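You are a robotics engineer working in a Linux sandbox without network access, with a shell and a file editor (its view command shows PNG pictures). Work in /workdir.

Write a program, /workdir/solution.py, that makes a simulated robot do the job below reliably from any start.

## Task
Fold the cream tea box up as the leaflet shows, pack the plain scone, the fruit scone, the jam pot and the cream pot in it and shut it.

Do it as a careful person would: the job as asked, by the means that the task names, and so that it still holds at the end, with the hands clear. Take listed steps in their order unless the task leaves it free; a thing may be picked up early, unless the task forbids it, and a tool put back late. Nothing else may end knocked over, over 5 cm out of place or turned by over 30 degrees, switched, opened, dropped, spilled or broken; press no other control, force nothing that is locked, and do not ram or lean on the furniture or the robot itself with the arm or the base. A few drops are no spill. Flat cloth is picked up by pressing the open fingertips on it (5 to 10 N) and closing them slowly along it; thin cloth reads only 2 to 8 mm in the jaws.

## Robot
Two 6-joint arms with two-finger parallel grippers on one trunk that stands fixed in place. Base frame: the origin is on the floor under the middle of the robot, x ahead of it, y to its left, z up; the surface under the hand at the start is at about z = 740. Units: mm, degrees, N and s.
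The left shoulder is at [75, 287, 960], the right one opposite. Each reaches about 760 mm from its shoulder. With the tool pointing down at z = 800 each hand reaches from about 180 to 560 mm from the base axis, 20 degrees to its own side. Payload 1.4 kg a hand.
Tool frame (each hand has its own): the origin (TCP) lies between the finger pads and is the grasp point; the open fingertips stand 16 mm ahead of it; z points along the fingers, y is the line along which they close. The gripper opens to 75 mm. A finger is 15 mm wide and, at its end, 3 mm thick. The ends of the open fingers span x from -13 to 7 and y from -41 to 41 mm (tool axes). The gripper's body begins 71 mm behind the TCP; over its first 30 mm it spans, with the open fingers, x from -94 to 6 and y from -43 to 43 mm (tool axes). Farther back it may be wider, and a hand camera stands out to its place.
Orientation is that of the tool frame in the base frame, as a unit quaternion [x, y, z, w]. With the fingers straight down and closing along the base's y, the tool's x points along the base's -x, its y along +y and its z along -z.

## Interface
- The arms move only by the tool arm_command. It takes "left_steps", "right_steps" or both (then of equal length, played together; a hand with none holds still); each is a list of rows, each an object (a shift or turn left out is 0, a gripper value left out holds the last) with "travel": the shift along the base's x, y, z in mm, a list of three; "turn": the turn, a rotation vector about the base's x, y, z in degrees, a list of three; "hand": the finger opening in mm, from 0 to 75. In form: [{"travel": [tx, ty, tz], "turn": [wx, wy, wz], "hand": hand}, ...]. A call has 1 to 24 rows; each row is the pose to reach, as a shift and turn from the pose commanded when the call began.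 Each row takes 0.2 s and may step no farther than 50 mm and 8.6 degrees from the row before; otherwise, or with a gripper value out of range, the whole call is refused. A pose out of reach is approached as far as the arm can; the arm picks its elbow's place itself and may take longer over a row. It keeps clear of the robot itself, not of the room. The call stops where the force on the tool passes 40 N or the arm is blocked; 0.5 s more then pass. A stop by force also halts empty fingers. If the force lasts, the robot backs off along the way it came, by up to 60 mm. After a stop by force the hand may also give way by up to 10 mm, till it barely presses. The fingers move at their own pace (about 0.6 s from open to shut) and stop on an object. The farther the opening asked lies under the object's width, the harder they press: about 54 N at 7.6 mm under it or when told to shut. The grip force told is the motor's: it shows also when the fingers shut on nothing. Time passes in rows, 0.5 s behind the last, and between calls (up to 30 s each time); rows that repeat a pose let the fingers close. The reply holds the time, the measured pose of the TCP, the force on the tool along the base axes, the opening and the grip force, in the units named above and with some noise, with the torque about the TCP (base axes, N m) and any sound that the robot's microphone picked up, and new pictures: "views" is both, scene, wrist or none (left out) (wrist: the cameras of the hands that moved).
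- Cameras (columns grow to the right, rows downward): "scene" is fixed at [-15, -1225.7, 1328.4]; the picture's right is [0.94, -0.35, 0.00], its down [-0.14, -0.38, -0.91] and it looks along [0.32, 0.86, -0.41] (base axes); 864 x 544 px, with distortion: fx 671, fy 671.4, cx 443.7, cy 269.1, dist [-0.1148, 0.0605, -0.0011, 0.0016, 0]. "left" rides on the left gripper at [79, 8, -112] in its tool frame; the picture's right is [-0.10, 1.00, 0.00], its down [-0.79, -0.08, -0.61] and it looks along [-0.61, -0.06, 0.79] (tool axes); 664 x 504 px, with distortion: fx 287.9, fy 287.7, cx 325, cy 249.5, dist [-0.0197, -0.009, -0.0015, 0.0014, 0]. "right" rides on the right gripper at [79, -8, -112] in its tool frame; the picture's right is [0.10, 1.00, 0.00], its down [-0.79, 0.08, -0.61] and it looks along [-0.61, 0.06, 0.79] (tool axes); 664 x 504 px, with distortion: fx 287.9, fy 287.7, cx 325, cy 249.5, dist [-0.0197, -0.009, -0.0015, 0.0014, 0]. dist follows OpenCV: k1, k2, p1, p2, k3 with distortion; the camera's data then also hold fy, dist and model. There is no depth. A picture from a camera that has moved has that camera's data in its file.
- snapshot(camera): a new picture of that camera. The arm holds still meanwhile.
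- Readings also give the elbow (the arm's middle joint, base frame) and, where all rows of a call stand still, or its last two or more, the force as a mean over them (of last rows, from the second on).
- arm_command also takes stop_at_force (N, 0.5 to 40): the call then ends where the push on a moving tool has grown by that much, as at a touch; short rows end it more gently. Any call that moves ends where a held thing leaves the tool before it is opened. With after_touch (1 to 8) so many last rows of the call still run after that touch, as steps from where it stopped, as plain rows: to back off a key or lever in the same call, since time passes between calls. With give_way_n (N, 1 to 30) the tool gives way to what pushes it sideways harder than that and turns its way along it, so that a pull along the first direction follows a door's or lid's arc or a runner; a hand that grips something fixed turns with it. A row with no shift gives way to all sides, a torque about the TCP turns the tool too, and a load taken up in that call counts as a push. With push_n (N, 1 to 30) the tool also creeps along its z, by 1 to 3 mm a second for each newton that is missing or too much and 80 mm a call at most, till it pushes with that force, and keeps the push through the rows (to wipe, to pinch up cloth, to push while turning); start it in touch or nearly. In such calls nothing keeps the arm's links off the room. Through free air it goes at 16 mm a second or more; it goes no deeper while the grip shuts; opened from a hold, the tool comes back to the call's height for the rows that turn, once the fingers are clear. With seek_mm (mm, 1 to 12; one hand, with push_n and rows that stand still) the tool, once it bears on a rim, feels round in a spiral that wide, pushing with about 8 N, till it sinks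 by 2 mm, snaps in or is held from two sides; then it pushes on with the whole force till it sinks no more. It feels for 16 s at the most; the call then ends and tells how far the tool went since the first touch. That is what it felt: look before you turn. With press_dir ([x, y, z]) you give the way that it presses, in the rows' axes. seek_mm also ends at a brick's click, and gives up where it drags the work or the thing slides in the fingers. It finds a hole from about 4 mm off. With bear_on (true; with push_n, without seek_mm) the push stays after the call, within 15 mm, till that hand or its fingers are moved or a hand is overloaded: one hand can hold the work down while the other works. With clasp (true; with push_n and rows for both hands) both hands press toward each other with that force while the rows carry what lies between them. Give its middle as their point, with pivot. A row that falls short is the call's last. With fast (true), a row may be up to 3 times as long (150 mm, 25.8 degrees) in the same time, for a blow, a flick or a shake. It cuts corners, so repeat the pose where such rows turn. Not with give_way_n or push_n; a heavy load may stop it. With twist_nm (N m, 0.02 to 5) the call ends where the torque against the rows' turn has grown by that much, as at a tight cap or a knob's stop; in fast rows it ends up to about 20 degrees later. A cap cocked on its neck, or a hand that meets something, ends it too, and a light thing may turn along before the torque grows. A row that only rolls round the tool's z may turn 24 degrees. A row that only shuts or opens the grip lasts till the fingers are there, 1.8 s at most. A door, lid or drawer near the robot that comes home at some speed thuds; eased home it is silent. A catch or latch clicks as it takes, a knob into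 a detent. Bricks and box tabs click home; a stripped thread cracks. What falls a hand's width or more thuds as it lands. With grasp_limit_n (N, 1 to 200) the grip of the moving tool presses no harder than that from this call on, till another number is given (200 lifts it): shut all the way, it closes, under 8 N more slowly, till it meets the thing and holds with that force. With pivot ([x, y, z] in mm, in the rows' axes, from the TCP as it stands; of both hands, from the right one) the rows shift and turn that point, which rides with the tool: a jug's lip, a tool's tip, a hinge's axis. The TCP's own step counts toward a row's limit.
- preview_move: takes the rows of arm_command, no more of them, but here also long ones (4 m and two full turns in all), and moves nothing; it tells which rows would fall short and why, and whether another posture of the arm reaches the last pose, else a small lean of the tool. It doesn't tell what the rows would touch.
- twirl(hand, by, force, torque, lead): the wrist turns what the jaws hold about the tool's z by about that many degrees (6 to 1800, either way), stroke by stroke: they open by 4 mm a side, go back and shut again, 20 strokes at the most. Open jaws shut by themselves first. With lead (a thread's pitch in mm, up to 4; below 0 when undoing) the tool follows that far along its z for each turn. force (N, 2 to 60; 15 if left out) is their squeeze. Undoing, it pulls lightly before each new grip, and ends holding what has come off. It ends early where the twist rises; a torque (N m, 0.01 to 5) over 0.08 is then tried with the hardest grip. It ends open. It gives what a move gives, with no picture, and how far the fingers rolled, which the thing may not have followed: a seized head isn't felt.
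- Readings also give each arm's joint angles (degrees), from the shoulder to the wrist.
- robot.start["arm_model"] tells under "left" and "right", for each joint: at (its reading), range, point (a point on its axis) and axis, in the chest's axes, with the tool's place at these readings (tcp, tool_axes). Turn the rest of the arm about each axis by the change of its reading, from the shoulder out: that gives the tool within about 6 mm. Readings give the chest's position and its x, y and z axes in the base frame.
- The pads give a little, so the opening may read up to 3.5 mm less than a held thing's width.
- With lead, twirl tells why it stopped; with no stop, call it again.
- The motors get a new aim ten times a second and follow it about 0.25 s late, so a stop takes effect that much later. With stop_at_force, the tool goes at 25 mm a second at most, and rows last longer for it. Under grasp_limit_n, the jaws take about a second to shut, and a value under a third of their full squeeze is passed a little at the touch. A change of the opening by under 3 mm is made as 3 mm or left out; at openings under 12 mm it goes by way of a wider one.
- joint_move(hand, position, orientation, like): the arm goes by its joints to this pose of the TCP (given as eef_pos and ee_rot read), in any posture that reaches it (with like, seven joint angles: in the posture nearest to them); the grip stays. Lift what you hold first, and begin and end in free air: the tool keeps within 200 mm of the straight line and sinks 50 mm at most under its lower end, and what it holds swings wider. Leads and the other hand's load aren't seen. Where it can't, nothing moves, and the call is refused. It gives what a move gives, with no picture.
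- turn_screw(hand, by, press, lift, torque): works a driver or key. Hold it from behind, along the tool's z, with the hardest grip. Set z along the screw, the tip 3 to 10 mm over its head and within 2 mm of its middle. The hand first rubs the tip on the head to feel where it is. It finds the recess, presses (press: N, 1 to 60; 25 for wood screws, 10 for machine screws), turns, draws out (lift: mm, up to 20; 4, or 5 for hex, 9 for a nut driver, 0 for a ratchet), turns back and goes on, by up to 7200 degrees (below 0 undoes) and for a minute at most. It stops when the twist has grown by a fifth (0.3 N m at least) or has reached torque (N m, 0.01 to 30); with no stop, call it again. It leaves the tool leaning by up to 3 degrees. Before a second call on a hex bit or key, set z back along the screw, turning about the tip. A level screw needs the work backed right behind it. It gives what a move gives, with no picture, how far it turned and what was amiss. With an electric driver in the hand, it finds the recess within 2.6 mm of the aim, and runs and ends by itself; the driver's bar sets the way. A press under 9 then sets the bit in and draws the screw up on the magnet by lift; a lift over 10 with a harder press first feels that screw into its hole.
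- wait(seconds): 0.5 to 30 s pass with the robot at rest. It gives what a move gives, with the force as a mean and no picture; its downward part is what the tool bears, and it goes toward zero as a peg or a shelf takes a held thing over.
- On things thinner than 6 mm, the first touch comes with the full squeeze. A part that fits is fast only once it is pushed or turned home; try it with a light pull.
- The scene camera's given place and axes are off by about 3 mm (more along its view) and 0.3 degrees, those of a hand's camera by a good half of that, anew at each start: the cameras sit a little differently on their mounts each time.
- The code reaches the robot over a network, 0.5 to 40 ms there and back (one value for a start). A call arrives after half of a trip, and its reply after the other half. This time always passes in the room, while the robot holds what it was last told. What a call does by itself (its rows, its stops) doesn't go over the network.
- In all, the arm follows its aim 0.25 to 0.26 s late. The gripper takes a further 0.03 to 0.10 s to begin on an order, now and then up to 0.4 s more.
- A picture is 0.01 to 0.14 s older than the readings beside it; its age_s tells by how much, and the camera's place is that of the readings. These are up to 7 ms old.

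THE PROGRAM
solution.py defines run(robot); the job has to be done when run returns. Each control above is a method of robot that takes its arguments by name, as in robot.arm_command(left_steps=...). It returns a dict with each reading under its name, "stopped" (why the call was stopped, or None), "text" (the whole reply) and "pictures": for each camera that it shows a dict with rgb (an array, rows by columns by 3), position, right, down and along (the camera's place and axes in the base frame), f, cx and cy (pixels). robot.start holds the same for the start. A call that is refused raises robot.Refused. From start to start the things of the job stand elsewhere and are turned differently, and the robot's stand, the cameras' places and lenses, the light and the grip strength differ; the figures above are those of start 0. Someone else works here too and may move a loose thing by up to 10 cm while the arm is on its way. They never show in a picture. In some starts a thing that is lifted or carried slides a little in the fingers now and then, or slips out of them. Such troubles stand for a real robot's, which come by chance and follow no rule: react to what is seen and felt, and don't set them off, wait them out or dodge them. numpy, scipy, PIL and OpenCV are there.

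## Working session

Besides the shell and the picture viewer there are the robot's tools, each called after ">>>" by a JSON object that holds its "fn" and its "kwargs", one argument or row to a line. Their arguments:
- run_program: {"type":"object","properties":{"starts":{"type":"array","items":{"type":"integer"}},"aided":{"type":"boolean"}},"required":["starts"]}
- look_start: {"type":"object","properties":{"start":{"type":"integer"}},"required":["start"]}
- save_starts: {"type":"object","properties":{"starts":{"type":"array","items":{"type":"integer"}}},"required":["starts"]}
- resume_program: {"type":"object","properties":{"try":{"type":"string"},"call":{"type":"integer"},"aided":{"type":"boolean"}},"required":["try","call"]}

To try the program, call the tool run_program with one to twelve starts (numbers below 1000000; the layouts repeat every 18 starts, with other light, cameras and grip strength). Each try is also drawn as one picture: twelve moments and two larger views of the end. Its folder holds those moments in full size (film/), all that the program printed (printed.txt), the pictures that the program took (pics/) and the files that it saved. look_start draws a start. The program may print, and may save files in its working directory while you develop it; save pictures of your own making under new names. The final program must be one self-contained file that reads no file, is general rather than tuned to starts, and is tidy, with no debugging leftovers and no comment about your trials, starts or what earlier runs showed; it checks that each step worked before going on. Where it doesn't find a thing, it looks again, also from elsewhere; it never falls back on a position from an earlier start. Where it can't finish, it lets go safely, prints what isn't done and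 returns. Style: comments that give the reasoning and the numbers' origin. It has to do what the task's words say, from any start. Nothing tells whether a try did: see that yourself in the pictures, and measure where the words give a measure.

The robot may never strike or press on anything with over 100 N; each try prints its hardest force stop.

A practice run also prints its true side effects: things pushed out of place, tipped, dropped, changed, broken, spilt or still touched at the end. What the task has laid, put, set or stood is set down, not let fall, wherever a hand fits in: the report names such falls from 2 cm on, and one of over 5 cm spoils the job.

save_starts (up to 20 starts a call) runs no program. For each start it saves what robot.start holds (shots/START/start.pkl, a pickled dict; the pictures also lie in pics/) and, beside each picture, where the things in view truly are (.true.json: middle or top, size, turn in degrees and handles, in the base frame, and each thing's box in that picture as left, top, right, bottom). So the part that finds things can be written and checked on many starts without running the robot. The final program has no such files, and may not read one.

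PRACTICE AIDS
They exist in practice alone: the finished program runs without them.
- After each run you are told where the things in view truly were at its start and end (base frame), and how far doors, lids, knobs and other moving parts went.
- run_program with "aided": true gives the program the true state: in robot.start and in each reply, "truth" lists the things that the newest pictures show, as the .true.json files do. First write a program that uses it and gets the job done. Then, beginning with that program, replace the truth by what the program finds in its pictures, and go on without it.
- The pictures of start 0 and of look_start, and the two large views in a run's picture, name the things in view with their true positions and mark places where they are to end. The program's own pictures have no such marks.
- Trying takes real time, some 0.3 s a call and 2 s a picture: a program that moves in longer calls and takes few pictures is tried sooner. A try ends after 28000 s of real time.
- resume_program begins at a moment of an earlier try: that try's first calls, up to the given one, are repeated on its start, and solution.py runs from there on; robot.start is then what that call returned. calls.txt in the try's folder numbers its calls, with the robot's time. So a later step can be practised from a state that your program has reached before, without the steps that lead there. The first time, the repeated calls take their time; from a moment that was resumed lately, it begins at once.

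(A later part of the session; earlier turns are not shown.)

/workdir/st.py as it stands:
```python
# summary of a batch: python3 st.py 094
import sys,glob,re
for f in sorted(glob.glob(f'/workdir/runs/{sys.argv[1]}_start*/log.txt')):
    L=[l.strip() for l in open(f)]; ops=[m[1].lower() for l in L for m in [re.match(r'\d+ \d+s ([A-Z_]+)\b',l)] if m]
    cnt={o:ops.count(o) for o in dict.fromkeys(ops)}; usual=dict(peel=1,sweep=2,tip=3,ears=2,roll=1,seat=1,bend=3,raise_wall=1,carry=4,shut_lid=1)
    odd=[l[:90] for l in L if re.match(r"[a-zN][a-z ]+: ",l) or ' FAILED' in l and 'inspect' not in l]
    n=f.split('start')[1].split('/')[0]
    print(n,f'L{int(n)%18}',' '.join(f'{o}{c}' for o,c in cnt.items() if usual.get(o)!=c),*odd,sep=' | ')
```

>>> {"fn": "run_program", "kwargs": {
  "starts": [237,238,239,240,241,243],
  "aided": true
}}

```text
start 237: the program ran to its end; ended at 851 s after 469 calls; force stops 0; side effects: none; picture: runs/119_start237/film.png
truly, at the start (base frame, mm): cream tea box middle [344.0, 128.0, 741.0], turned 178.0 degrees; plain scone middle [429.0, 401.0, 760.0], turned -161.0 degrees; cream tea box inside top [344.0, 126.0, 743.0], turned 178.0 degrees; fruit scone middle [514.0, 430.0, 760.0], turned -121.0 degrees; jam pot middle [391.0, -420.0, 760.0], turned -23.0 degrees; cream pot middle [426.0, -337.0, 759.0], turned -23.0 degrees; cream tea box lid middle [335.0, -88.0, 741.0], turned to 0.0 degrees (shut 90.0, open 0.0); cream tea box front wall middle [349.0, 239.0, 741.0], turned to -0.0 degrees (shut 90.0, open 0.0); cream tea box wall top middle [350.0, 264.0, 741.0], turned to 0.0 degrees (shut 90.0, open 0.0); cream tea box lid flap middle [331.0, -189.0, 741.0], turned to 0.0 degrees (shut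 90.0, open 0.0); cream tea box right lid wing middle [239.0, -87.0, 741.0], turned to 0.0 degrees (shut 90.0, open 0.0); cream tea box inner wall middle [351.0, 288.0, 741.0], turned to 0.0 degrees (shut 90.0, open 0.0); cream tea box right front ear middle [243.0, 245.0, 741.0], turned to -0.0 degrees (shut 90.0, open 0.0); cream tea box left front ear middle [454.0, 237.0, 741.0], turned to -0.0 degrees (shut 90.0, open 0.0); cream tea box left lid wing middle [431.0, -95.0, 741.0], turned to 0.0 degrees (shut 90.0, open 0.0); cream tea box right side middle [238.0, 133.0, 741.0], turned to 0.0 degrees (shut 90.0, open 0.0)
truly, at the end (base frame, mm): cream tea box inside top [388.0, 48.0, 743.0], turned 175.0 degrees; cream tea box wall top middle [395.0, 135.0, 785.0], turned to 88.6 degrees (shut 90.0, open 0.0); cream tea box right side middle [304.0, 56.0, 763.0], turned to 89.6 degrees (shut 90.0, open 0.0); cream tea box right lid wing middle [308.0, 51.0, 765.0], turned to 90.0 degrees (shut 90.0, open 0.0); cream tea box lid middle [387.0, 42.0, 781.0], turned to 95.0 degrees (shut 90.0, open 0.0); cream tea box inner wall middle [395.0, 131.0, 764.0], turned to 90.4 degrees (shut 90.0, open 0.0); cream tea box front wall middle [395.0, 138.0, 763.0], turned to 89.3 degrees (shut 90.0, open 0.0); cream tea box right back ear middle [321.0, -32.0, 763.0], turned to 89.3 degrees (shut 90.0, open 0.0); cream tea box lid flap middle [394.0, 127.0, 761.0], turned to 84.5 degrees (shut 90.0, open 0.0); cream tea box back wall middle [381.0, -41.0, 763.0], turned to 87.2 degrees (shut 90.0, open 0.0); cream tea box left side middle [472.0, 42.0, 763.0], turned to 89.6 degrees (shut 90.0, open 0.0); preserves tray middle [408.0, -378.0, 745.0], turned -23.0 degrees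; box leaflet middle [664.0, 45.0, 873.0], turned -85.0 degrees; scone tray middle [472.0, 416.0, 745.0], turned -71.0 degrees
truly, parts that move: cream tea box lid turns from 90 (shut) to 0 (open) degrees: 0 at the start, -5.1 to 95.1 on the way, 95 at the end; cream tea box front wall turns from 90 (shut) to 0 (open) degrees: -0 at the start, -0 to 90 on the way, 89.3 at the end; cream tea box wall top turns from 90 (shut) to 0 (open) degrees: 0 at the start, 0 to 97.5 on the way, 88.6 at the end; cream tea box lid flap turns from 90 (shut) to 0 (open) degrees: 0 at the start, -2.4 to 121.9 on the way, 84.5 at the end; cream tea box right lid wing turns from 90 (shut) to 0 (open) degrees: 0 at the start, 0 to 151.4 on the way, 90 at the end; cream tea box inner wall turns from 90 (shut) to 0 (open) degrees: 0 at the start, 0 to 110.3 on the way, 90.4 at the end; cream tea box right front ear turns from 90 (shut) to 0 (open) degrees: -0 at the start, -29.5 to 141.3 on the way, 89.5 at the end; cream tea box left front ear turns from 90 (shut) to 0 (open) degrees: -0 at the start, -29.5 to 144.8 on the way, 89.5 at the end
done

start 238: the program ran to its end; ended at 876 s after 508 calls; force stops 0; side effects: none; picture: runs/119_start238/film.png
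truly, at the start (base frame, mm): cream tea box middle [501.0, -10.0, 741.0], turned 169.0 degrees; plain scone middle [432.0, 343.0, 760.0], turned 156.0 degrees; cream tea box inside top [501.0, -12.0, 743.0], turned 169.0 degrees; fruit scone middle [514.0, 307.0, 760.0], turned -164.0 degrees; jam pot middle [502.0, -493.0, 760.0], turned -45.0 degrees; cream pot middle [565.0, -429.0, 759.0], turned -45.0 degrees; cream tea box right side middle [398.0, 9.0, 741.0], turned to 0.0 degrees (shut 90.0, open 0.0); cream tea box right front ear middle [419.0, 120.0, 741.0], turned to -0.0 degrees (shut 90.0, open 0.0); cream tea box right back ear middle [377.0, -99.0, 741.0], turned to 0.0 degrees (shut 90.0, open 0.0); cream tea box front wall middle [522.0, 98.0, 741.0], turned to -0.0 degrees (shut 90.0, open 0.0); cream tea box wall top middle [527.0, 123.0, 741.0], turned to 0.0 degrees (shut 90.0, open 0.0); cream tea box inner wall middle [531.0, 147.0, 741.0], turned to 0.0 degrees (shut 90.0, open 0.0); cream tea box back wall middle [481.0, -119.0, 741.0], turned to -0.0 degrees (shut 90.0, open 0.0); preserves tray middle [533.0, -461.0, 745.0], turned -45.0 degrees; cream tea box lid flap middle [442.0, -322.0, 741.0], turned to 0.0 degrees (shut 90.0, open 0.0); cream tea box right lid wing middle [366.0, -208.0, 741.0], turned to 0.0 degrees (shut 90.0, open 0.0)
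truly, at the end (base frame, mm): cream tea box inside top [380.0, 46.0, 743.0], turned 175.0 degrees; cream tea box lid middle [380.0, 41.0, 781.0], turned to 95.0 degrees (shut 90.0, open 0.0); cream tea box right lid wing middle [301.0, 50.0, 765.0], turned to 90.2 degrees (shut 90.0, open 0.0); cream tea box right side middle [297.0, 55.0, 763.0], turned to 89.6 degrees (shut 90.0, open 0.0); cream tea box wall top middle [388.0, 134.0, 785.0], turned to 88.2 degrees (shut 90.0, open 0.0); cream tea box inner wall middle [388.0, 130.0, 764.0], turned to 90.8 degrees (shut 90.0, open 0.0); cream tea box lid flap middle [387.0, 125.0, 761.0], turned to 84.5 degrees (shut 90.0, open 0.0); cream tea box front wall middle [388.0, 137.0, 763.0], turned to 89.3 degrees (shut 90.0, open 0.0); cream tea box right back ear middle [313.0, -33.0, 763.0], turned to 89.3 degrees (shut 90.0, open 0.0); cream tea box back wall middle [373.0, -42.0, 763.0], turned to 87.2 degrees (shut 90.0, open 0.0); cream tea box left lid wing middle [459.0, 36.0, 765.0], turned to 90.2 degrees (shut 90.0, open 0.0); cream tea box left side middle [464.0, 41.0, 763.0], turned to 89.6 degrees (shut 90.0, open 0.0); scone tray middle [473.0, 325.0, 745.0], turned -114.0 degrees; preserves tray middle [533.0, -461.0, 745.0], turned -45.0 degrees; box leaflet middle [774.0, 7.0, 873.0], turned -103.0 degrees
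truly, parts that move: cream tea box right side turns from 90 (shut) to 0 (open) degrees: 0 at the start, -1.2 to 146.6 on the way, 89.6 at the end; cream tea box right front ear turns from 90 (shut) to 0 (open) degrees: -0 at the start, -28.1 to 139.6 on the way, 89.5 at the end; cream tea box right back ear turns from 90 (shut) to 0 (open) degrees: 0 at the start, -28.1 to 151.3 on the way, 89.3 at the end; cream tea box front wall turns from 90 (shut) to 0 (open) degrees: -0 at the start, -0.1 to 90.2 on the way, 89.3 at the end; cream tea box wall top turns from 90 (shut) to 0 (open) degrees: 0 at the start, -0.2 to 97.5 on the way, 88.2 at the end; cream tea box inner wall turns from 90 (shut) to 0 (open) degrees: 0 at the start, 0 to 109.9 on the way, 90.8 at the end; cream tea box back wall turns from 90 (shut) to 0 (open) degrees: -0 at the start, -0.2 to 91 on the way, 87.2 at the end; cream tea box lid flap turns from 90 (shut) to 0 (open) degrees: 0 at the start, -3.7 to 122.3 on the way, 84.5 at the end
done

start 239: the program ran to its end; ended at 1062 s after 746 calls; force stops 1, the hardest at 43 N; side effects: none; picture: runs/119_start239/film.png
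truly, at the start (base frame, mm): cream tea box middle [485.0, -126.0, 741.0], turned -176.0 degrees; plain scone middle [474.0, 262.0, 760.0], turned 147.0 degrees; cream tea box inside top [485.0, -128.0, 743.0], turned -176.0 degrees; fruit scone middle [550.0, 213.0, 760.0], turned -173.0 degrees; jam pot middle [330.0, -477.0, 760.0], turned -113.0 degrees; cream pot middle [413.0, -512.0, 759.0], turned -113.0 degrees; cream tea box right back ear middle [387.0, -242.0, 741.0], turned to 0.0 degrees (shut 90.0, open 0.0); cream tea box right lid wing middle [403.0, -351.0, 741.0], turned to 0.0 degrees (shut 90.0, open 0.0); scone tray middle [512.0, 237.0, 745.0], turned -123.0 degrees; cream tea box right side middle [379.0, -133.0, 741.0], turned to 0.0 degrees (shut 90.0, open 0.0); cream tea box back wall middle [492.0, -237.0, 741.0], turned to -0.0 degrees (shut 90.0, open 0.0); cream tea box lid middle [498.0, -342.0, 741.0], turned to 0.0 degrees (shut 90.0, open 0.0); preserves tray middle [372.0, -494.0, 745.0], turned -113.0 degrees; cream tea box lid flap middle [505.0, -443.0, 741.0], turned to 0.0 degrees (shut 90.0, open 0.0); cream tea box right front ear middle [372.0, -20.0, 741.0], turned to -0.0 degrees (shut 90.0, open 0.0); cream tea box left back ear middle [597.0, -229.0, 741.0], turned to 0.0 degrees (shut 90.0, open 0.0)
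truly, at the end (base frame, mm): cream tea box middle [386.0, 37.0, 742.0], turned 179.0 degrees; plain scone middle [474.0, 262.0, 760.0], turned 147.0 degrees; cream tea box inside top [386.0, 35.0, 743.0], turned 179.0 degrees; fruit scone middle [550.0, 213.0, 760.0], turned -173.0 degrees; jam pot middle [330.0, -477.0, 760.0], turned -113.0 degrees; cream pot middle [413.0, -512.0, 759.0], turned -113.0 degrees; cream tea box inner wall middle [388.0, 132.0, 790.0], turned to 72.3 degrees (shut 90.0, open 0.0); cream tea box wall top middle [389.0, 152.0, 779.0], turned to 33.9 degrees (shut 90.0, open 0.0); cream tea box right back ear middle [292.0, -70.0, 763.0], turned to -14.0 degrees (shut 90.0, open 0.0); cream tea box right front ear middle [330.0, 126.0, 764.0], turned to 85.4 degrees (shut 90.0, open 0.0); cream tea box front wall middle [388.0, 139.0, 759.0], turned to 53.1 degrees (shut 90.0, open 0.0); cream tea box back wall middle [383.0, -74.0, 742.0], turned to -0.0 degrees (shut 90.0, open 0.0); cream tea box left front ear middle [451.0, 124.0, 769.0], turned to 83.7 degrees (shut 90.0, open 0.0); cream tea box right side middle [301.0, 39.0, 763.0], turned to 87.5 degrees (shut 90.0, open 0.0); cream tea box left back ear middle [476.0, -75.0, 761.0], turned to -9.3 degrees (shut 90.0, open 0.0); cream tea box lid middle [380.0, -179.0, 741.0], turned to 0.0 degrees (shut 90.0, open 0.0)
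truly, parts that move: cream tea box right back ear turns from 90 (shut) to 0 (open) degrees: 0 at the start, -30.9 to 1.7 on the way, -14 at the end; cream tea box right lid wing turns from 90 (shut) to 0 (open) degrees: 0 at the start, 0 to 2.7 on the way, 0.8 at the end; cream tea box right side turns from 90 (shut) to 0 (open) degrees: 0 at the start, -0.1 to 147.2 on the way, 87.5 at the end; cream tea box back wall turns from 90 (shut) to 0 (open) degrees: -0 at the start, -1.6 to 13.4 on the way, -0 at the end; cream tea box lid turns from 90 (shut) to 0 (open) degrees: 0 at the start, -0.2 to 0.1 on the way, 0 at the end; cream tea box lid flap turns from 90 (shut) to 0 (open) degrees: 0 at the start, 0 to 0.3 on the way, 0 at the end; cream tea box right front ear turns from 90 (shut) to 0 (open) degrees: -0 at the start, -30.9 to 142.7 on the way, 85.4 at the end; cream tea box left back ear turns from 90 (shut) to 0 (open) degrees: 0 at the start, -27.9 to 0.2 on the way, -9.3 at the end
done

start 240: the program ran to its end; ended at 874 s after 489 calls; force stops 0; side effects: none; picture: runs/119_start240/film.png
truly, at the start (base frame, mm): cream tea box middle [392.0, 103.0, 741.0], turned 157.0 degrees; plain scone middle [342.0, 360.0, 760.0], turned -109.0 degrees; cream tea box inside top [391.0, 101.0, 743.0], turned 157.0 degrees; fruit scone middle [372.0, 445.0, 760.0], turned -69.0 degrees; jam pot middle [427.0, -396.0, 760.0], turned -71.0 degrees; cream pot middle [512.0, -366.0, 759.0], turned -71.0 degrees; cream tea box right side middle [295.0, 145.0, 741.0], turned to 0.0 degrees (shut 90.0, open 0.0); preserves tray middle [469.0, -381.0, 745.0], turned -71.0 degrees; cream tea box right front ear middle [340.0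, 248.0, 741.0], turned to -0.0 degrees (shut 90.0, open 0.0); cream tea box right back ear middle [251.0, 44.0, 741.0], turned to 0.0 degrees (shut 90.0, open 0.0); cream tea box front wall middle [436.0, 204.0, 741.0], turned to -0.0 degrees (shut 90.0, open 0.0); cream tea box back wall middle [348.0, 1.0, 741.0], turned to -0.0 degrees (shut 90.0, open 0.0); cream tea box wall top middle [446.0, 227.0, 741.0], turned to -0.0 degrees (shut 90.0, open 0.0); cream tea box inner wall middle [456.0, 250.0, 741.0], turned to 0.0 degrees (shut 90.0, open 0.0); cream tea box left side middle [489.0, 61.0, 741.0], turned to 0.0 degrees (shut 90.0, open 0.0); cream tea box right lid wing middle [216.0, -60.0, 741.0], turned to 0.0 degrees (shut 90.0, open 0.0)
truly, at the end (base frame, mm): cream tea box inside top [383.0, 46.0, 743.0], turned 175.0 degrees; cream tea box wall top middle [391.0, 134.0, 785.0], turned to 88.1 degrees (shut 90.0, open 0.0); cream tea box right lid wing middle [303.0, 51.0, 765.0], turned to 89.9 degrees (shut 90.0, open 0.0); cream tea box right side middle [299.0, 56.0, 763.0], turned to 89.9 degrees (shut 90.0, open 0.0); cream tea box lid middle [382.0, 41.0, 781.0], turned to 95.0 degrees (shut 90.0, open 0.0); cream tea box inner wall middle [391.0, 130.0, 764.0], turned to 91.0 degrees (shut 90.0, open 0.0); cream tea box front wall middle [392.0, 137.0, 763.0], turned to 89.3 degrees (shut 90.0, open 0.0); cream tea box lid flap middle [390.0, 125.0, 761.0], turned to 84.6 degrees (shut 90.0, open 0.0); cream tea box right back ear middle [316.0, -32.0, 763.0], turned to 89.3 degrees (shut 90.0, open 0.0); cream tea box back wall middle [374.0, -42.0, 763.0], turned to 87.2 degrees (shut 90.0, open 0.0); cream tea box left side middle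 [467.0, 40.0, 763.0], turned to 89.6 degrees (shut 90.0, open 0.0); scone tray middle [357.0, 402.0, 745.0], turned -19.0 degrees; preserves tray middle [469.0, -381.0, 745.0], turned -71.0 degrees; box leaflet middle [724.0, 130.0, 873.0], turned -91.0 degrees
truly, parts that move: cream tea box right side turns from 90 (shut) to 0 (open) degrees: 0 at the start, -0.1 to 146.7 on the way, 89.9 at the end; cream tea box right front ear turns from 90 (shut) to 0 (open) degrees: -0 at the start, -28.5 to 139.4 on the way, 89.5 at the end; cream tea box right back ear turns from 90 (shut) to 0 (open) degrees: 0 at the start, -28.4 to 147.8 on the way, 89.3 at the end; cream tea box front wall turns from 90 (shut) to 0 (open) degrees: -0 at the start, -0.1 to 89.9 on the way, 89.3 at the end; cream tea box back wall turns from 90 (shut) to 0 (open) degrees: -0 at the start, -0.1 to 90.7 on the way, 87.2 at the end; cream tea box wall top turns from 90 (shut) to 0 (open) degrees: -0 at the start, -0 to 97.5 on the way, 88.1 at the end; cream tea box inner wall turns from 90 (shut) to 0 (open) degrees: 0 at the start, 0 to 108.7 on the way, 91 at the end; cream tea box left side turns from 90 (shut) to 0 (open) degrees: 0 at the start, 0 to 146.3 on the way, 89.6 at the end
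done

start 241: the program ran to its end; ended at 988 s after 563 calls; force stops 0; side effects: none; picture: runs/119_start241/film.png
truly, at the start (base frame, mm): cream tea box middle [340.0, 103.0, 741.0], turned 167.0 degrees; plain scone middle [405.0, 417.0, 760.0], turned -111.0 degrees; cream tea box inside top [340.0, 101.0, 743.0], turned 167.0 degrees; fruit scone middle [437.0, 501.0, 760.0], turned -71.0 degrees; jam pot middle [389.0, -357.0, 760.0], turned -66.0 degrees; cream pot middle [471.0, -321.0, 759.0], turned -66.0 degrees; preserves tray middle [430.0, -339.0, 745.0], turned -66.0 degrees; cream tea box right front ear middle [264.0, 237.0, 741.0], turned to -0.0 degrees (shut 90.0, open 0.0); cream tea box right side middle [238.0, 128.0, 741.0], turned to 0.0 degrees (shut 90.0, open 0.0); cream tea box front wall middle [366.0, 211.0, 741.0], turned to -0.0 degrees (shut 90.0, open 0.0); cream tea box wall top middle [372.0, 235.0, 741.0], turned to 0.0 degrees (shut 90.0, open 0.0); cream tea box inner wall middle [378.0, 259.0, 741.0], turned to 0.0 degrees (shut 90.0, open 0.0); cream tea box right back ear middle [212.0, 21.0, 741.0], turned to 0.0 degrees (shut 90.0, open 0.0); cream tea box left front ear middle [469.0, 188.0, 741.0], turned to -0.0 degrees (shut 90.0, open 0.0); cream tea box left side middle [443.0, 78.0, 741.0], turned to 0.0 degrees (shut 90.0, open 0.0); cream tea box back wall middle [314.0, -5.0, 741.0], turned to -0.0 degrees (shut 90.0, open 0.0)
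truly, at the end (base frame, mm): cream tea box inside top [388.0, 50.0, 743.0], turned 175.0 degrees; cream tea box wall top middle [396.0, 138.0, 785.0], turned to 88.5 degrees (shut 90.0, open 0.0); cream tea box right side middle [305.0, 60.0, 763.0], turned to 89.6 degrees (shut 90.0, open 0.0); cream tea box right lid wing middle [309.0, 54.0, 765.0], turned to 90.0 degrees (shut 90.0, open 0.0); cream tea box lid middle [388.0, 45.0, 781.0], turned to 95.0 degrees (shut 90.0, open 0.0); cream tea box inner wall middle [396.0, 134.0, 764.0], turned to 90.6 degrees (shut 90.0, open 0.0); cream tea box front wall middle [397.0, 141.0, 763.0], turned to 89.3 degrees (shut 90.0, open 0.0); cream tea box lid flap middle [396.0, 129.0, 761.0], turned to 84.5 degrees (shut 90.0, open 0.0); cream tea box right back ear middle [321.0, -28.0, 763.0], turned to 89.3 degrees (shut 90.0, open 0.0); cream tea box back wall middle [380.0, -38.0, 763.0], turned to 87.2 degrees (shut 90.0, open 0.0); cream tea box left side middle [472.0, 44.0, 763.0], turned to 89.6 degrees (shut 90.0, open 0.0); preserves tray middle [430.0, -339.0, 745.0], turned -66.0 degrees; box leaflet middle [620.0, 97.0, 873.0], turned -95.0 degrees; scone tray middle [421.0, 459.0, 745.0], turned -21.0 degrees
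truly, parts that move: cream tea box right front ear turns from 90 (shut) to 0 (open) degrees: -0 at the start, -27.7 to 144.4 on the way, 89.5 at the end; cream tea box right side turns from 90 (shut) to 0 (open) degrees: 0 at the start, 0 to 145.9 on the way, 89.6 at the end; cream tea box front wall turns from 90 (shut) to 0 (open) degrees: -0 at the start, -0.4 to 90.3 on the way, 89.3 at the end; cream tea box wall top turns from 90 (shut) to 0 (open) degrees: 0 at the start, 0 to 97.6 on the way, 88.5 at the end; cream tea box inner wall turns from 90 (shut) to 0 (open) degrees: 0 at the start, 0 to 109.2 on the way, 90.6 at the end; cream tea box right back ear turns from 90 (shut) to 0 (open) degrees: 0 at the start, -27.7 to 149.4 on the way, 89.3 at the end; cream tea box left front ear turns from 90 (shut) to 0 (open) degrees: -0 at the start, -28 to 142.5 on the way, 89.5 at the end; cream tea box left side turns from 90 (shut) to 0 (open) degrees: 0 at the start, 0 to 146.6 on the way, 89.6 at the end
done

start 243: the program ran to its end; ended at 847 s after 477 calls; force stops 0; side effects: none; picture: runs/119_start243/film.png
truly, at the start (base frame, mm): cream tea box middle [409.0, 116.0, 741.0], turned 175.0 degrees; plain scone middle [465.0, 470.0, 760.0], turned 155.0 degrees; cream tea box inside top [409.0, 114.0, 743.0], turned 175.0 degrees; fruit scone middle [546.0, 432.0, 760.0], turned -165.0 degrees; jam pot middle [369.0, -310.0, 760.0], turned -121.0 degrees; cream pot middle [446.0, -356.0, 759.0], turned -121.0 degrees; cream tea box right front ear middle [314.0, 237.0, 741.0], turned to -0.0 degrees (shut 90.0, open 0.0); cream tea box front wall middle [419.0, 226.0, 741.0], turned to -0.0 degrees (shut 90.0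, open 0.0); cream tea box right side middle [304.0, 125.0, 741.0], turned to 0.0 degrees (shut 90.0, open 0.0); cream tea box wall top middle [421.0, 251.0, 741.0], turned to 0.0 degrees (shut 90.0, open 0.0); cream tea box inner wall middle [423.0, 275.0, 741.0], turned to 0.0 degrees (shut 90.0, open 0.0); cream tea box right lid wing middle [294.0, -94.0, 741.0], turned to 0.0 degrees (shut 90.0, open 0.0); cream tea box right back ear middle [294.0, 15.0, 741.0], turned to 0.0 degrees (shut 90.0, open 0.0); cream tea box lid middle [390.0, -100.0, 741.0], turned to 0.0 degrees (shut 90.0, open 0.0); cream tea box left front ear middle [524.0, 219.0, 741.0], turned to -0.0 degrees (shut 90.0, open 0.0); cream tea box left side middle [514.0, 106.0, 741.0], turned to 0.0 degrees (shut 90.0, open 0.0)
truly, at the end (base frame, mm): cream tea box inside top [389.0, 43.0, 743.0], turned 176.0 degrees; cream tea box lid middle [388.0, 38.0, 781.0], turned to 95.0 degrees (shut 90.0, open 0.0); cream tea box right lid wing middle [309.0, 46.0, 765.0], turned to 89.9 degrees (shut 90.0, open 0.0); cream tea box right side middle [305.0, 51.0, 763.0], turned to 89.6 degrees (shut 90.0, open 0.0); cream tea box wall top middle [395.0, 130.0, 785.0], turned to 88.2 degrees (shut 90.0, open 0.0); cream tea box inner wall middle [395.0, 127.0, 764.0], turned to 90.8 degrees (shut 90.0, open 0.0); cream tea box lid flap middle [395.0, 122.0, 761.0], turned to 84.5 degrees (shut 90.0, open 0.0); cream tea box front wall middle [396.0, 134.0, 763.0], turned to 89.3 degrees (shut 90.0, open 0.0); cream tea box right back ear middle [323.0, -37.0, 763.0], turned to 89.3 degrees (shut 90.0, open 0.0); cream tea box back wall middle [382.0, -45.0, 763.0], turned to 87.2 degrees (shut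 90.0, open 0.0); cream tea box left lid wing middle [468.0, 34.0, 765.0], turned to 90.0 degrees (shut 90.0, open 0.0); cream tea box left side middle [473.0, 38.0, 763.0], turned to 89.6 degrees (shut 90.0, open 0.0); preserves tray middle [407.0, -333.0, 745.0], turned -121.0 degrees; box leaflet middle [721.0, 72.0, 873.0], turned -96.0 degrees; scone tray middle [506.0, 451.0, 745.0], turned -115.0 degrees
truly, parts that move: cream tea box right front ear turns from 90 (shut) to 0 (open) degrees: -0 at the start, -27.3 to 142.4 on the way, 89.5 at the end; cream tea box front wall turns from 90 (shut) to 0 (open) degrees: -0 at the start, -0.1 to 89.8 on the way, 89.3 at the end; cream tea box right side turns from 90 (shut) to 0 (open) degrees: 0 at the start, 0 to 145.8 on the way, 89.6 at the end; cream tea box wall top turns from 90 (shut) to 0 (open) degrees: 0 at the start, 0 to 97.6 on the way, 88.2 at the end; cream tea box inner wall turns from 90 (shut) to 0 (open) degrees: 0 at the start, 0 to 107.3 on the way, 90.8 at the end; cream tea box right lid wing turns from 90 (shut) to 0 (open) degrees: 0 at the start, 0 to 151.4 on the way, 89.9 at the end; cream tea box right back ear turns from 90 (shut) to 0 (open) degrees: 0 at the start, -27.3 to 149.1 on the way, 89.3 at the end; cream tea box lid turns from 90 (shut) to 0 (open) degrees: 0 at the start, -1.7 to 95.1 on the way, 95 at the end
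done
```

```bash
cd /workdir && python3 st.py 119
```

```text
237 | L3 | slide1 nudge1 haul1
238 | L4 | slide1 haul4 nudge1
239 | L5 | slide3 tip2 ears1 nudge4 roll12 haul2 | raise the near side: stopped in row 8 (left hand): the held thing left the tool; the comma | roll the front wall: could not latch the front wall | latch the front wall: stopped in row 5 (left hand): the force on the tool passed its limit | roll the front wall: could not latch the front wall | Not done: roll the front wall, turn the back ears in, raise the back wall, fold the wings,
240 | L6 | slide1 haul2 nudge1
241 | L7 | peel2 slide3 haul3 nudge1
243 | L9 | slide1 nudge1 haul2
```

```bash
cd /workdir; python3 lg.py 119_start239 | head -250
```

```text
12 survey (481,-117) 4.7 edge 249 [0.2 0.3 0.6] [1.9 -2 -0.9] | 12 PEEL | 12 SLIDE [395 2] | 24 i [92 91] (397,-3) 0.0 | floor -0.2 | held | held LS=46 BW=13 | 50 i [89 83] (398,-2) -0.1 LS=17/17 LBE=4/0 | 50 SWEEP left 1 146 | 50 SLIDE [380 14] | 61 i [91 90] (385,8) -0.2 | held LS=146 LFE=-28 LBE=-28 | 77 i [90 90] (384,9) 0.3 LS=87/87 LFE=-13/-13 LBE=-13/-13 | 77 TIP left 1 45 46 | held RS=36 LS=96 BW=11 | ! 89 ['stopped in row 8 (left hand): the held thing left the tool | 96 i [91 90] (370,1) 3.1 RS=15/14 LS=60/60? LFE=-6/-8 LBE=-7/-3? | 96 SWEEP right -1 150 | 96 SLIDE [383 8] | 100 a [88 90] box[370.7 1 ] 3.1 RS=9/14? LFE=-11/-8 LW=3/2 | 107 i [91 90] (379,4) 1.0 RS=17/14 LFE=-8/-8 | 111 a [90 59] (380,4) 1.0 RS=12/14 LBE=-11/-3? | held RS=147 RFE=-31 RBE=-31 | 123 i [93 94] (381,4) 1.2 RS=88/87 RFE=-21/-15 RBE=-15/-15 LBE=-8/-9? | 123 EARS left [-1, 1] 142 | 127 a [90 53] (380,4) 1.3 LS=65/61 RFE=-15/-15 LFE=-10/-8? | held RFE=143 | held RFE=84 LFE=142 | 143 i [94 92] (380,4) 1.2 RS=84/83 LS=71/70? RFE=86/84 LFE=85/84 | 143 TIP right -1 -62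 33 | 147 a [87 66] (380,5) 1.2 LFE=88/84 | held FW=33 | 162 i [94 91] (378,5) 1.2 RS=88/88 LFE=84/83 FW=12/12 | 162 NUDGE 1 0 | 166 a [88 68] (379,5) 1.1 LBE=-11/-9 | 176 i [92 84] (379,5) 1.1 LS=78/77? | 176 NUDGE 1 3 | 190 i [93 86] (379,5) 1.1 | 190 ROLL 11 2 | 233 i [93 92] (379,1) 1.4 LFE=88/84 FW=52/52 WT=50/33 IW=55/71 | 233 ROLL 52 104 | 233 HAUL [380 50] 44 | 237 a [90 92] (379,1) 1.4 WT=47/33 IW=57/71 | 247 i [90 86] box[377.3 49 ] -0.2 LFE=84/84 WT=47/33 IW=58/71 | 251 a [92 65] (376,49) -0.2 RFE=90/85 WT=46/33 IW=58/71 | ! 255 ['stopped in row 12 (left hand): the held thing left the tool | ! 256 ['stopped in row 3 (left hand): the held thing left the tool | 289 i [93 88] (378,45) -0.0 LFE=88/84 WT=49/34 IW=56/72 | 289 ROLL 53 105 | 293 a [92 57] (378,45) -0.1 LFE=88/84 WT=49/34 IW=56/72 | 329 i [94 89] box[379.3 41 ] -0.0 LFE=89/84 WT=50/34 IW=56/72 | 329 ROLL 53 106 | 333 a [92 59] (378,41) -0.1 LFE=90/84 WT=49/34 IW=57/72 | 369 i [92 88] (379,37) -0.1 LFE=90/84 WT=50/34 IW=56/72 | 369 ROLL 53 106 | 373 a [91 56] (379,37) -0.1 LFE=90/84 WT=50/34 IW=56/72 | ! 378 ['stopped in row 2 (left hand): the held thing left the tool | 410 i [93 87] (380,33) -0.1 LFE=90/84 WT=51/34 IW=55/72 | 410 ROLL 53 106 | 414 a [91 62] (380,33) -0.2 LFE=90/84 WT=50/34 IW=56/72 | 450 i [92 88] (381,29) -0.2 LFE=90/84 WT=51/34 IW=56/72 | roll the front wall: could not latch the front wall | 457 i [93 91] box[382.1 30 ] -0.2 LFE=81/84 WT=49/34 IW=57/72 | 461 i [92 89] (381,29) -0.3 RFE=87/85 WT=47/34 IW=59/72 | 465 i [94 88] (382,29) -0.2 LFE=85/84 WT=50/34 IW=56/72 | 469 i [88 88] (381,29) -0.2 WT=49/34 IW=58/72 | 473 i [89 90] (381,29) -0.2 LFE=79/84 WT=46/34 IW=61/72 | 477 i [88 89] (381,28) -0.4 LFE=78/84 WT=45/34 IW=62/72 | 477 NUDGE 1 0 | 481 a [82 62] (381,29) -0.3 LFE=83/84 WT=44/34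 IW=61/72 | 491 i [90 92] (382,29) -0.2 WT=44/34 IW=62/72 | 491 NUDGE 1 3 | 495 a [82 63] (382,30) -0.2 WT=44/34 IW=62/72 | 505 i [92 89] (383,30) -0.2 WT=44/34 IW=62/72 | 505 ROLL 52 107 | 509 a [92 60] (382,30) -0.3 WT=44/34 IW=62/72 | 545 i [94 89] (383,26) -0.4 LFE=90/84 WT=51/34 IW=56/72 | 545 ROLL 52 107 | 549 a [92 63] (383,26) -0.5 LFE=90/84 WT=50/34 IW=56/72 | ! 554 ['stopped in row 6 (left hand): the held thing left the tool | ! 555 ['stopped in row 3 (left hand): the held thing left the tool | 589 i [93 89] (384,21) -0.6 LFE=91/84 RBE=-12/-14 WT=50/34 IW=56/72 | 589 ROLL 53 107 | 593 a [92 64] (384,21) -0.6 RFE=89/85 LFE=91/84 RBE=-14/-14 WT=49/34 IW=57/72 | ! 599 ['stopped in row 1 (left hand): the held thing left the tool | 630 i [94 91] (384,18) -0.6 LFE=91/84 WT=51/34 IW=56/72 | 630 ROLL 53 107 | 634 a [92 66] (384,18) -0.6 RFE=89/85 LFE=91/84 WT=50/34 IW=56/72 | ! 639 ['stopped in row 5 (left hand): FORCE 43 N | latch the front wall: stopped in row 5 (left hand): FORCE 43 N | 648 i [93 92] (384,10) -0.3 LFE=91/84 RBE=-12/-14 WT=51/34 IW=56/72 | 648 ROLL 53 107 | 648 HAUL [380 50] 44 | 652 a [90 91] (383,10) -0.3 LFE=92/84 RBE=-14/-14 WT=48/34 IW=58/72 | 662 i [88 86] box[379.3 49 ] -0.5 LFE=86/84 WT=49/34 IW=59/72 | 666 a [91 61] (379,49) -0.5 WT=48/34 IW=58/72 | 702 i [92 88] (380,45) -0.5 LFE=91/84 WT=50/34 IW=56/72 | 702 ROLL 53 107 | 706 a [92 60] (380,45) -0.6 LFE=91/84 WT=50/34 IW=57/72 | 742 i [93 88] (380,41) -0.6 LFE=90/84 WT=51/34 IW=56/72 | roll the front wall: could not latch the front wall | Not done: roll the front wall, turn the back ears in, raise the back wall, fold the wings, fold the flap, pack the food, shut the lid | END (380,41) -0.6 RS=88/88 LS=78/77? RFE=88/85 LFE=90/84 RBE=-12/-14 LBE=-9/-9 FW=53/53 WT=51/34 IW=56/72 LW=2/2?
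```

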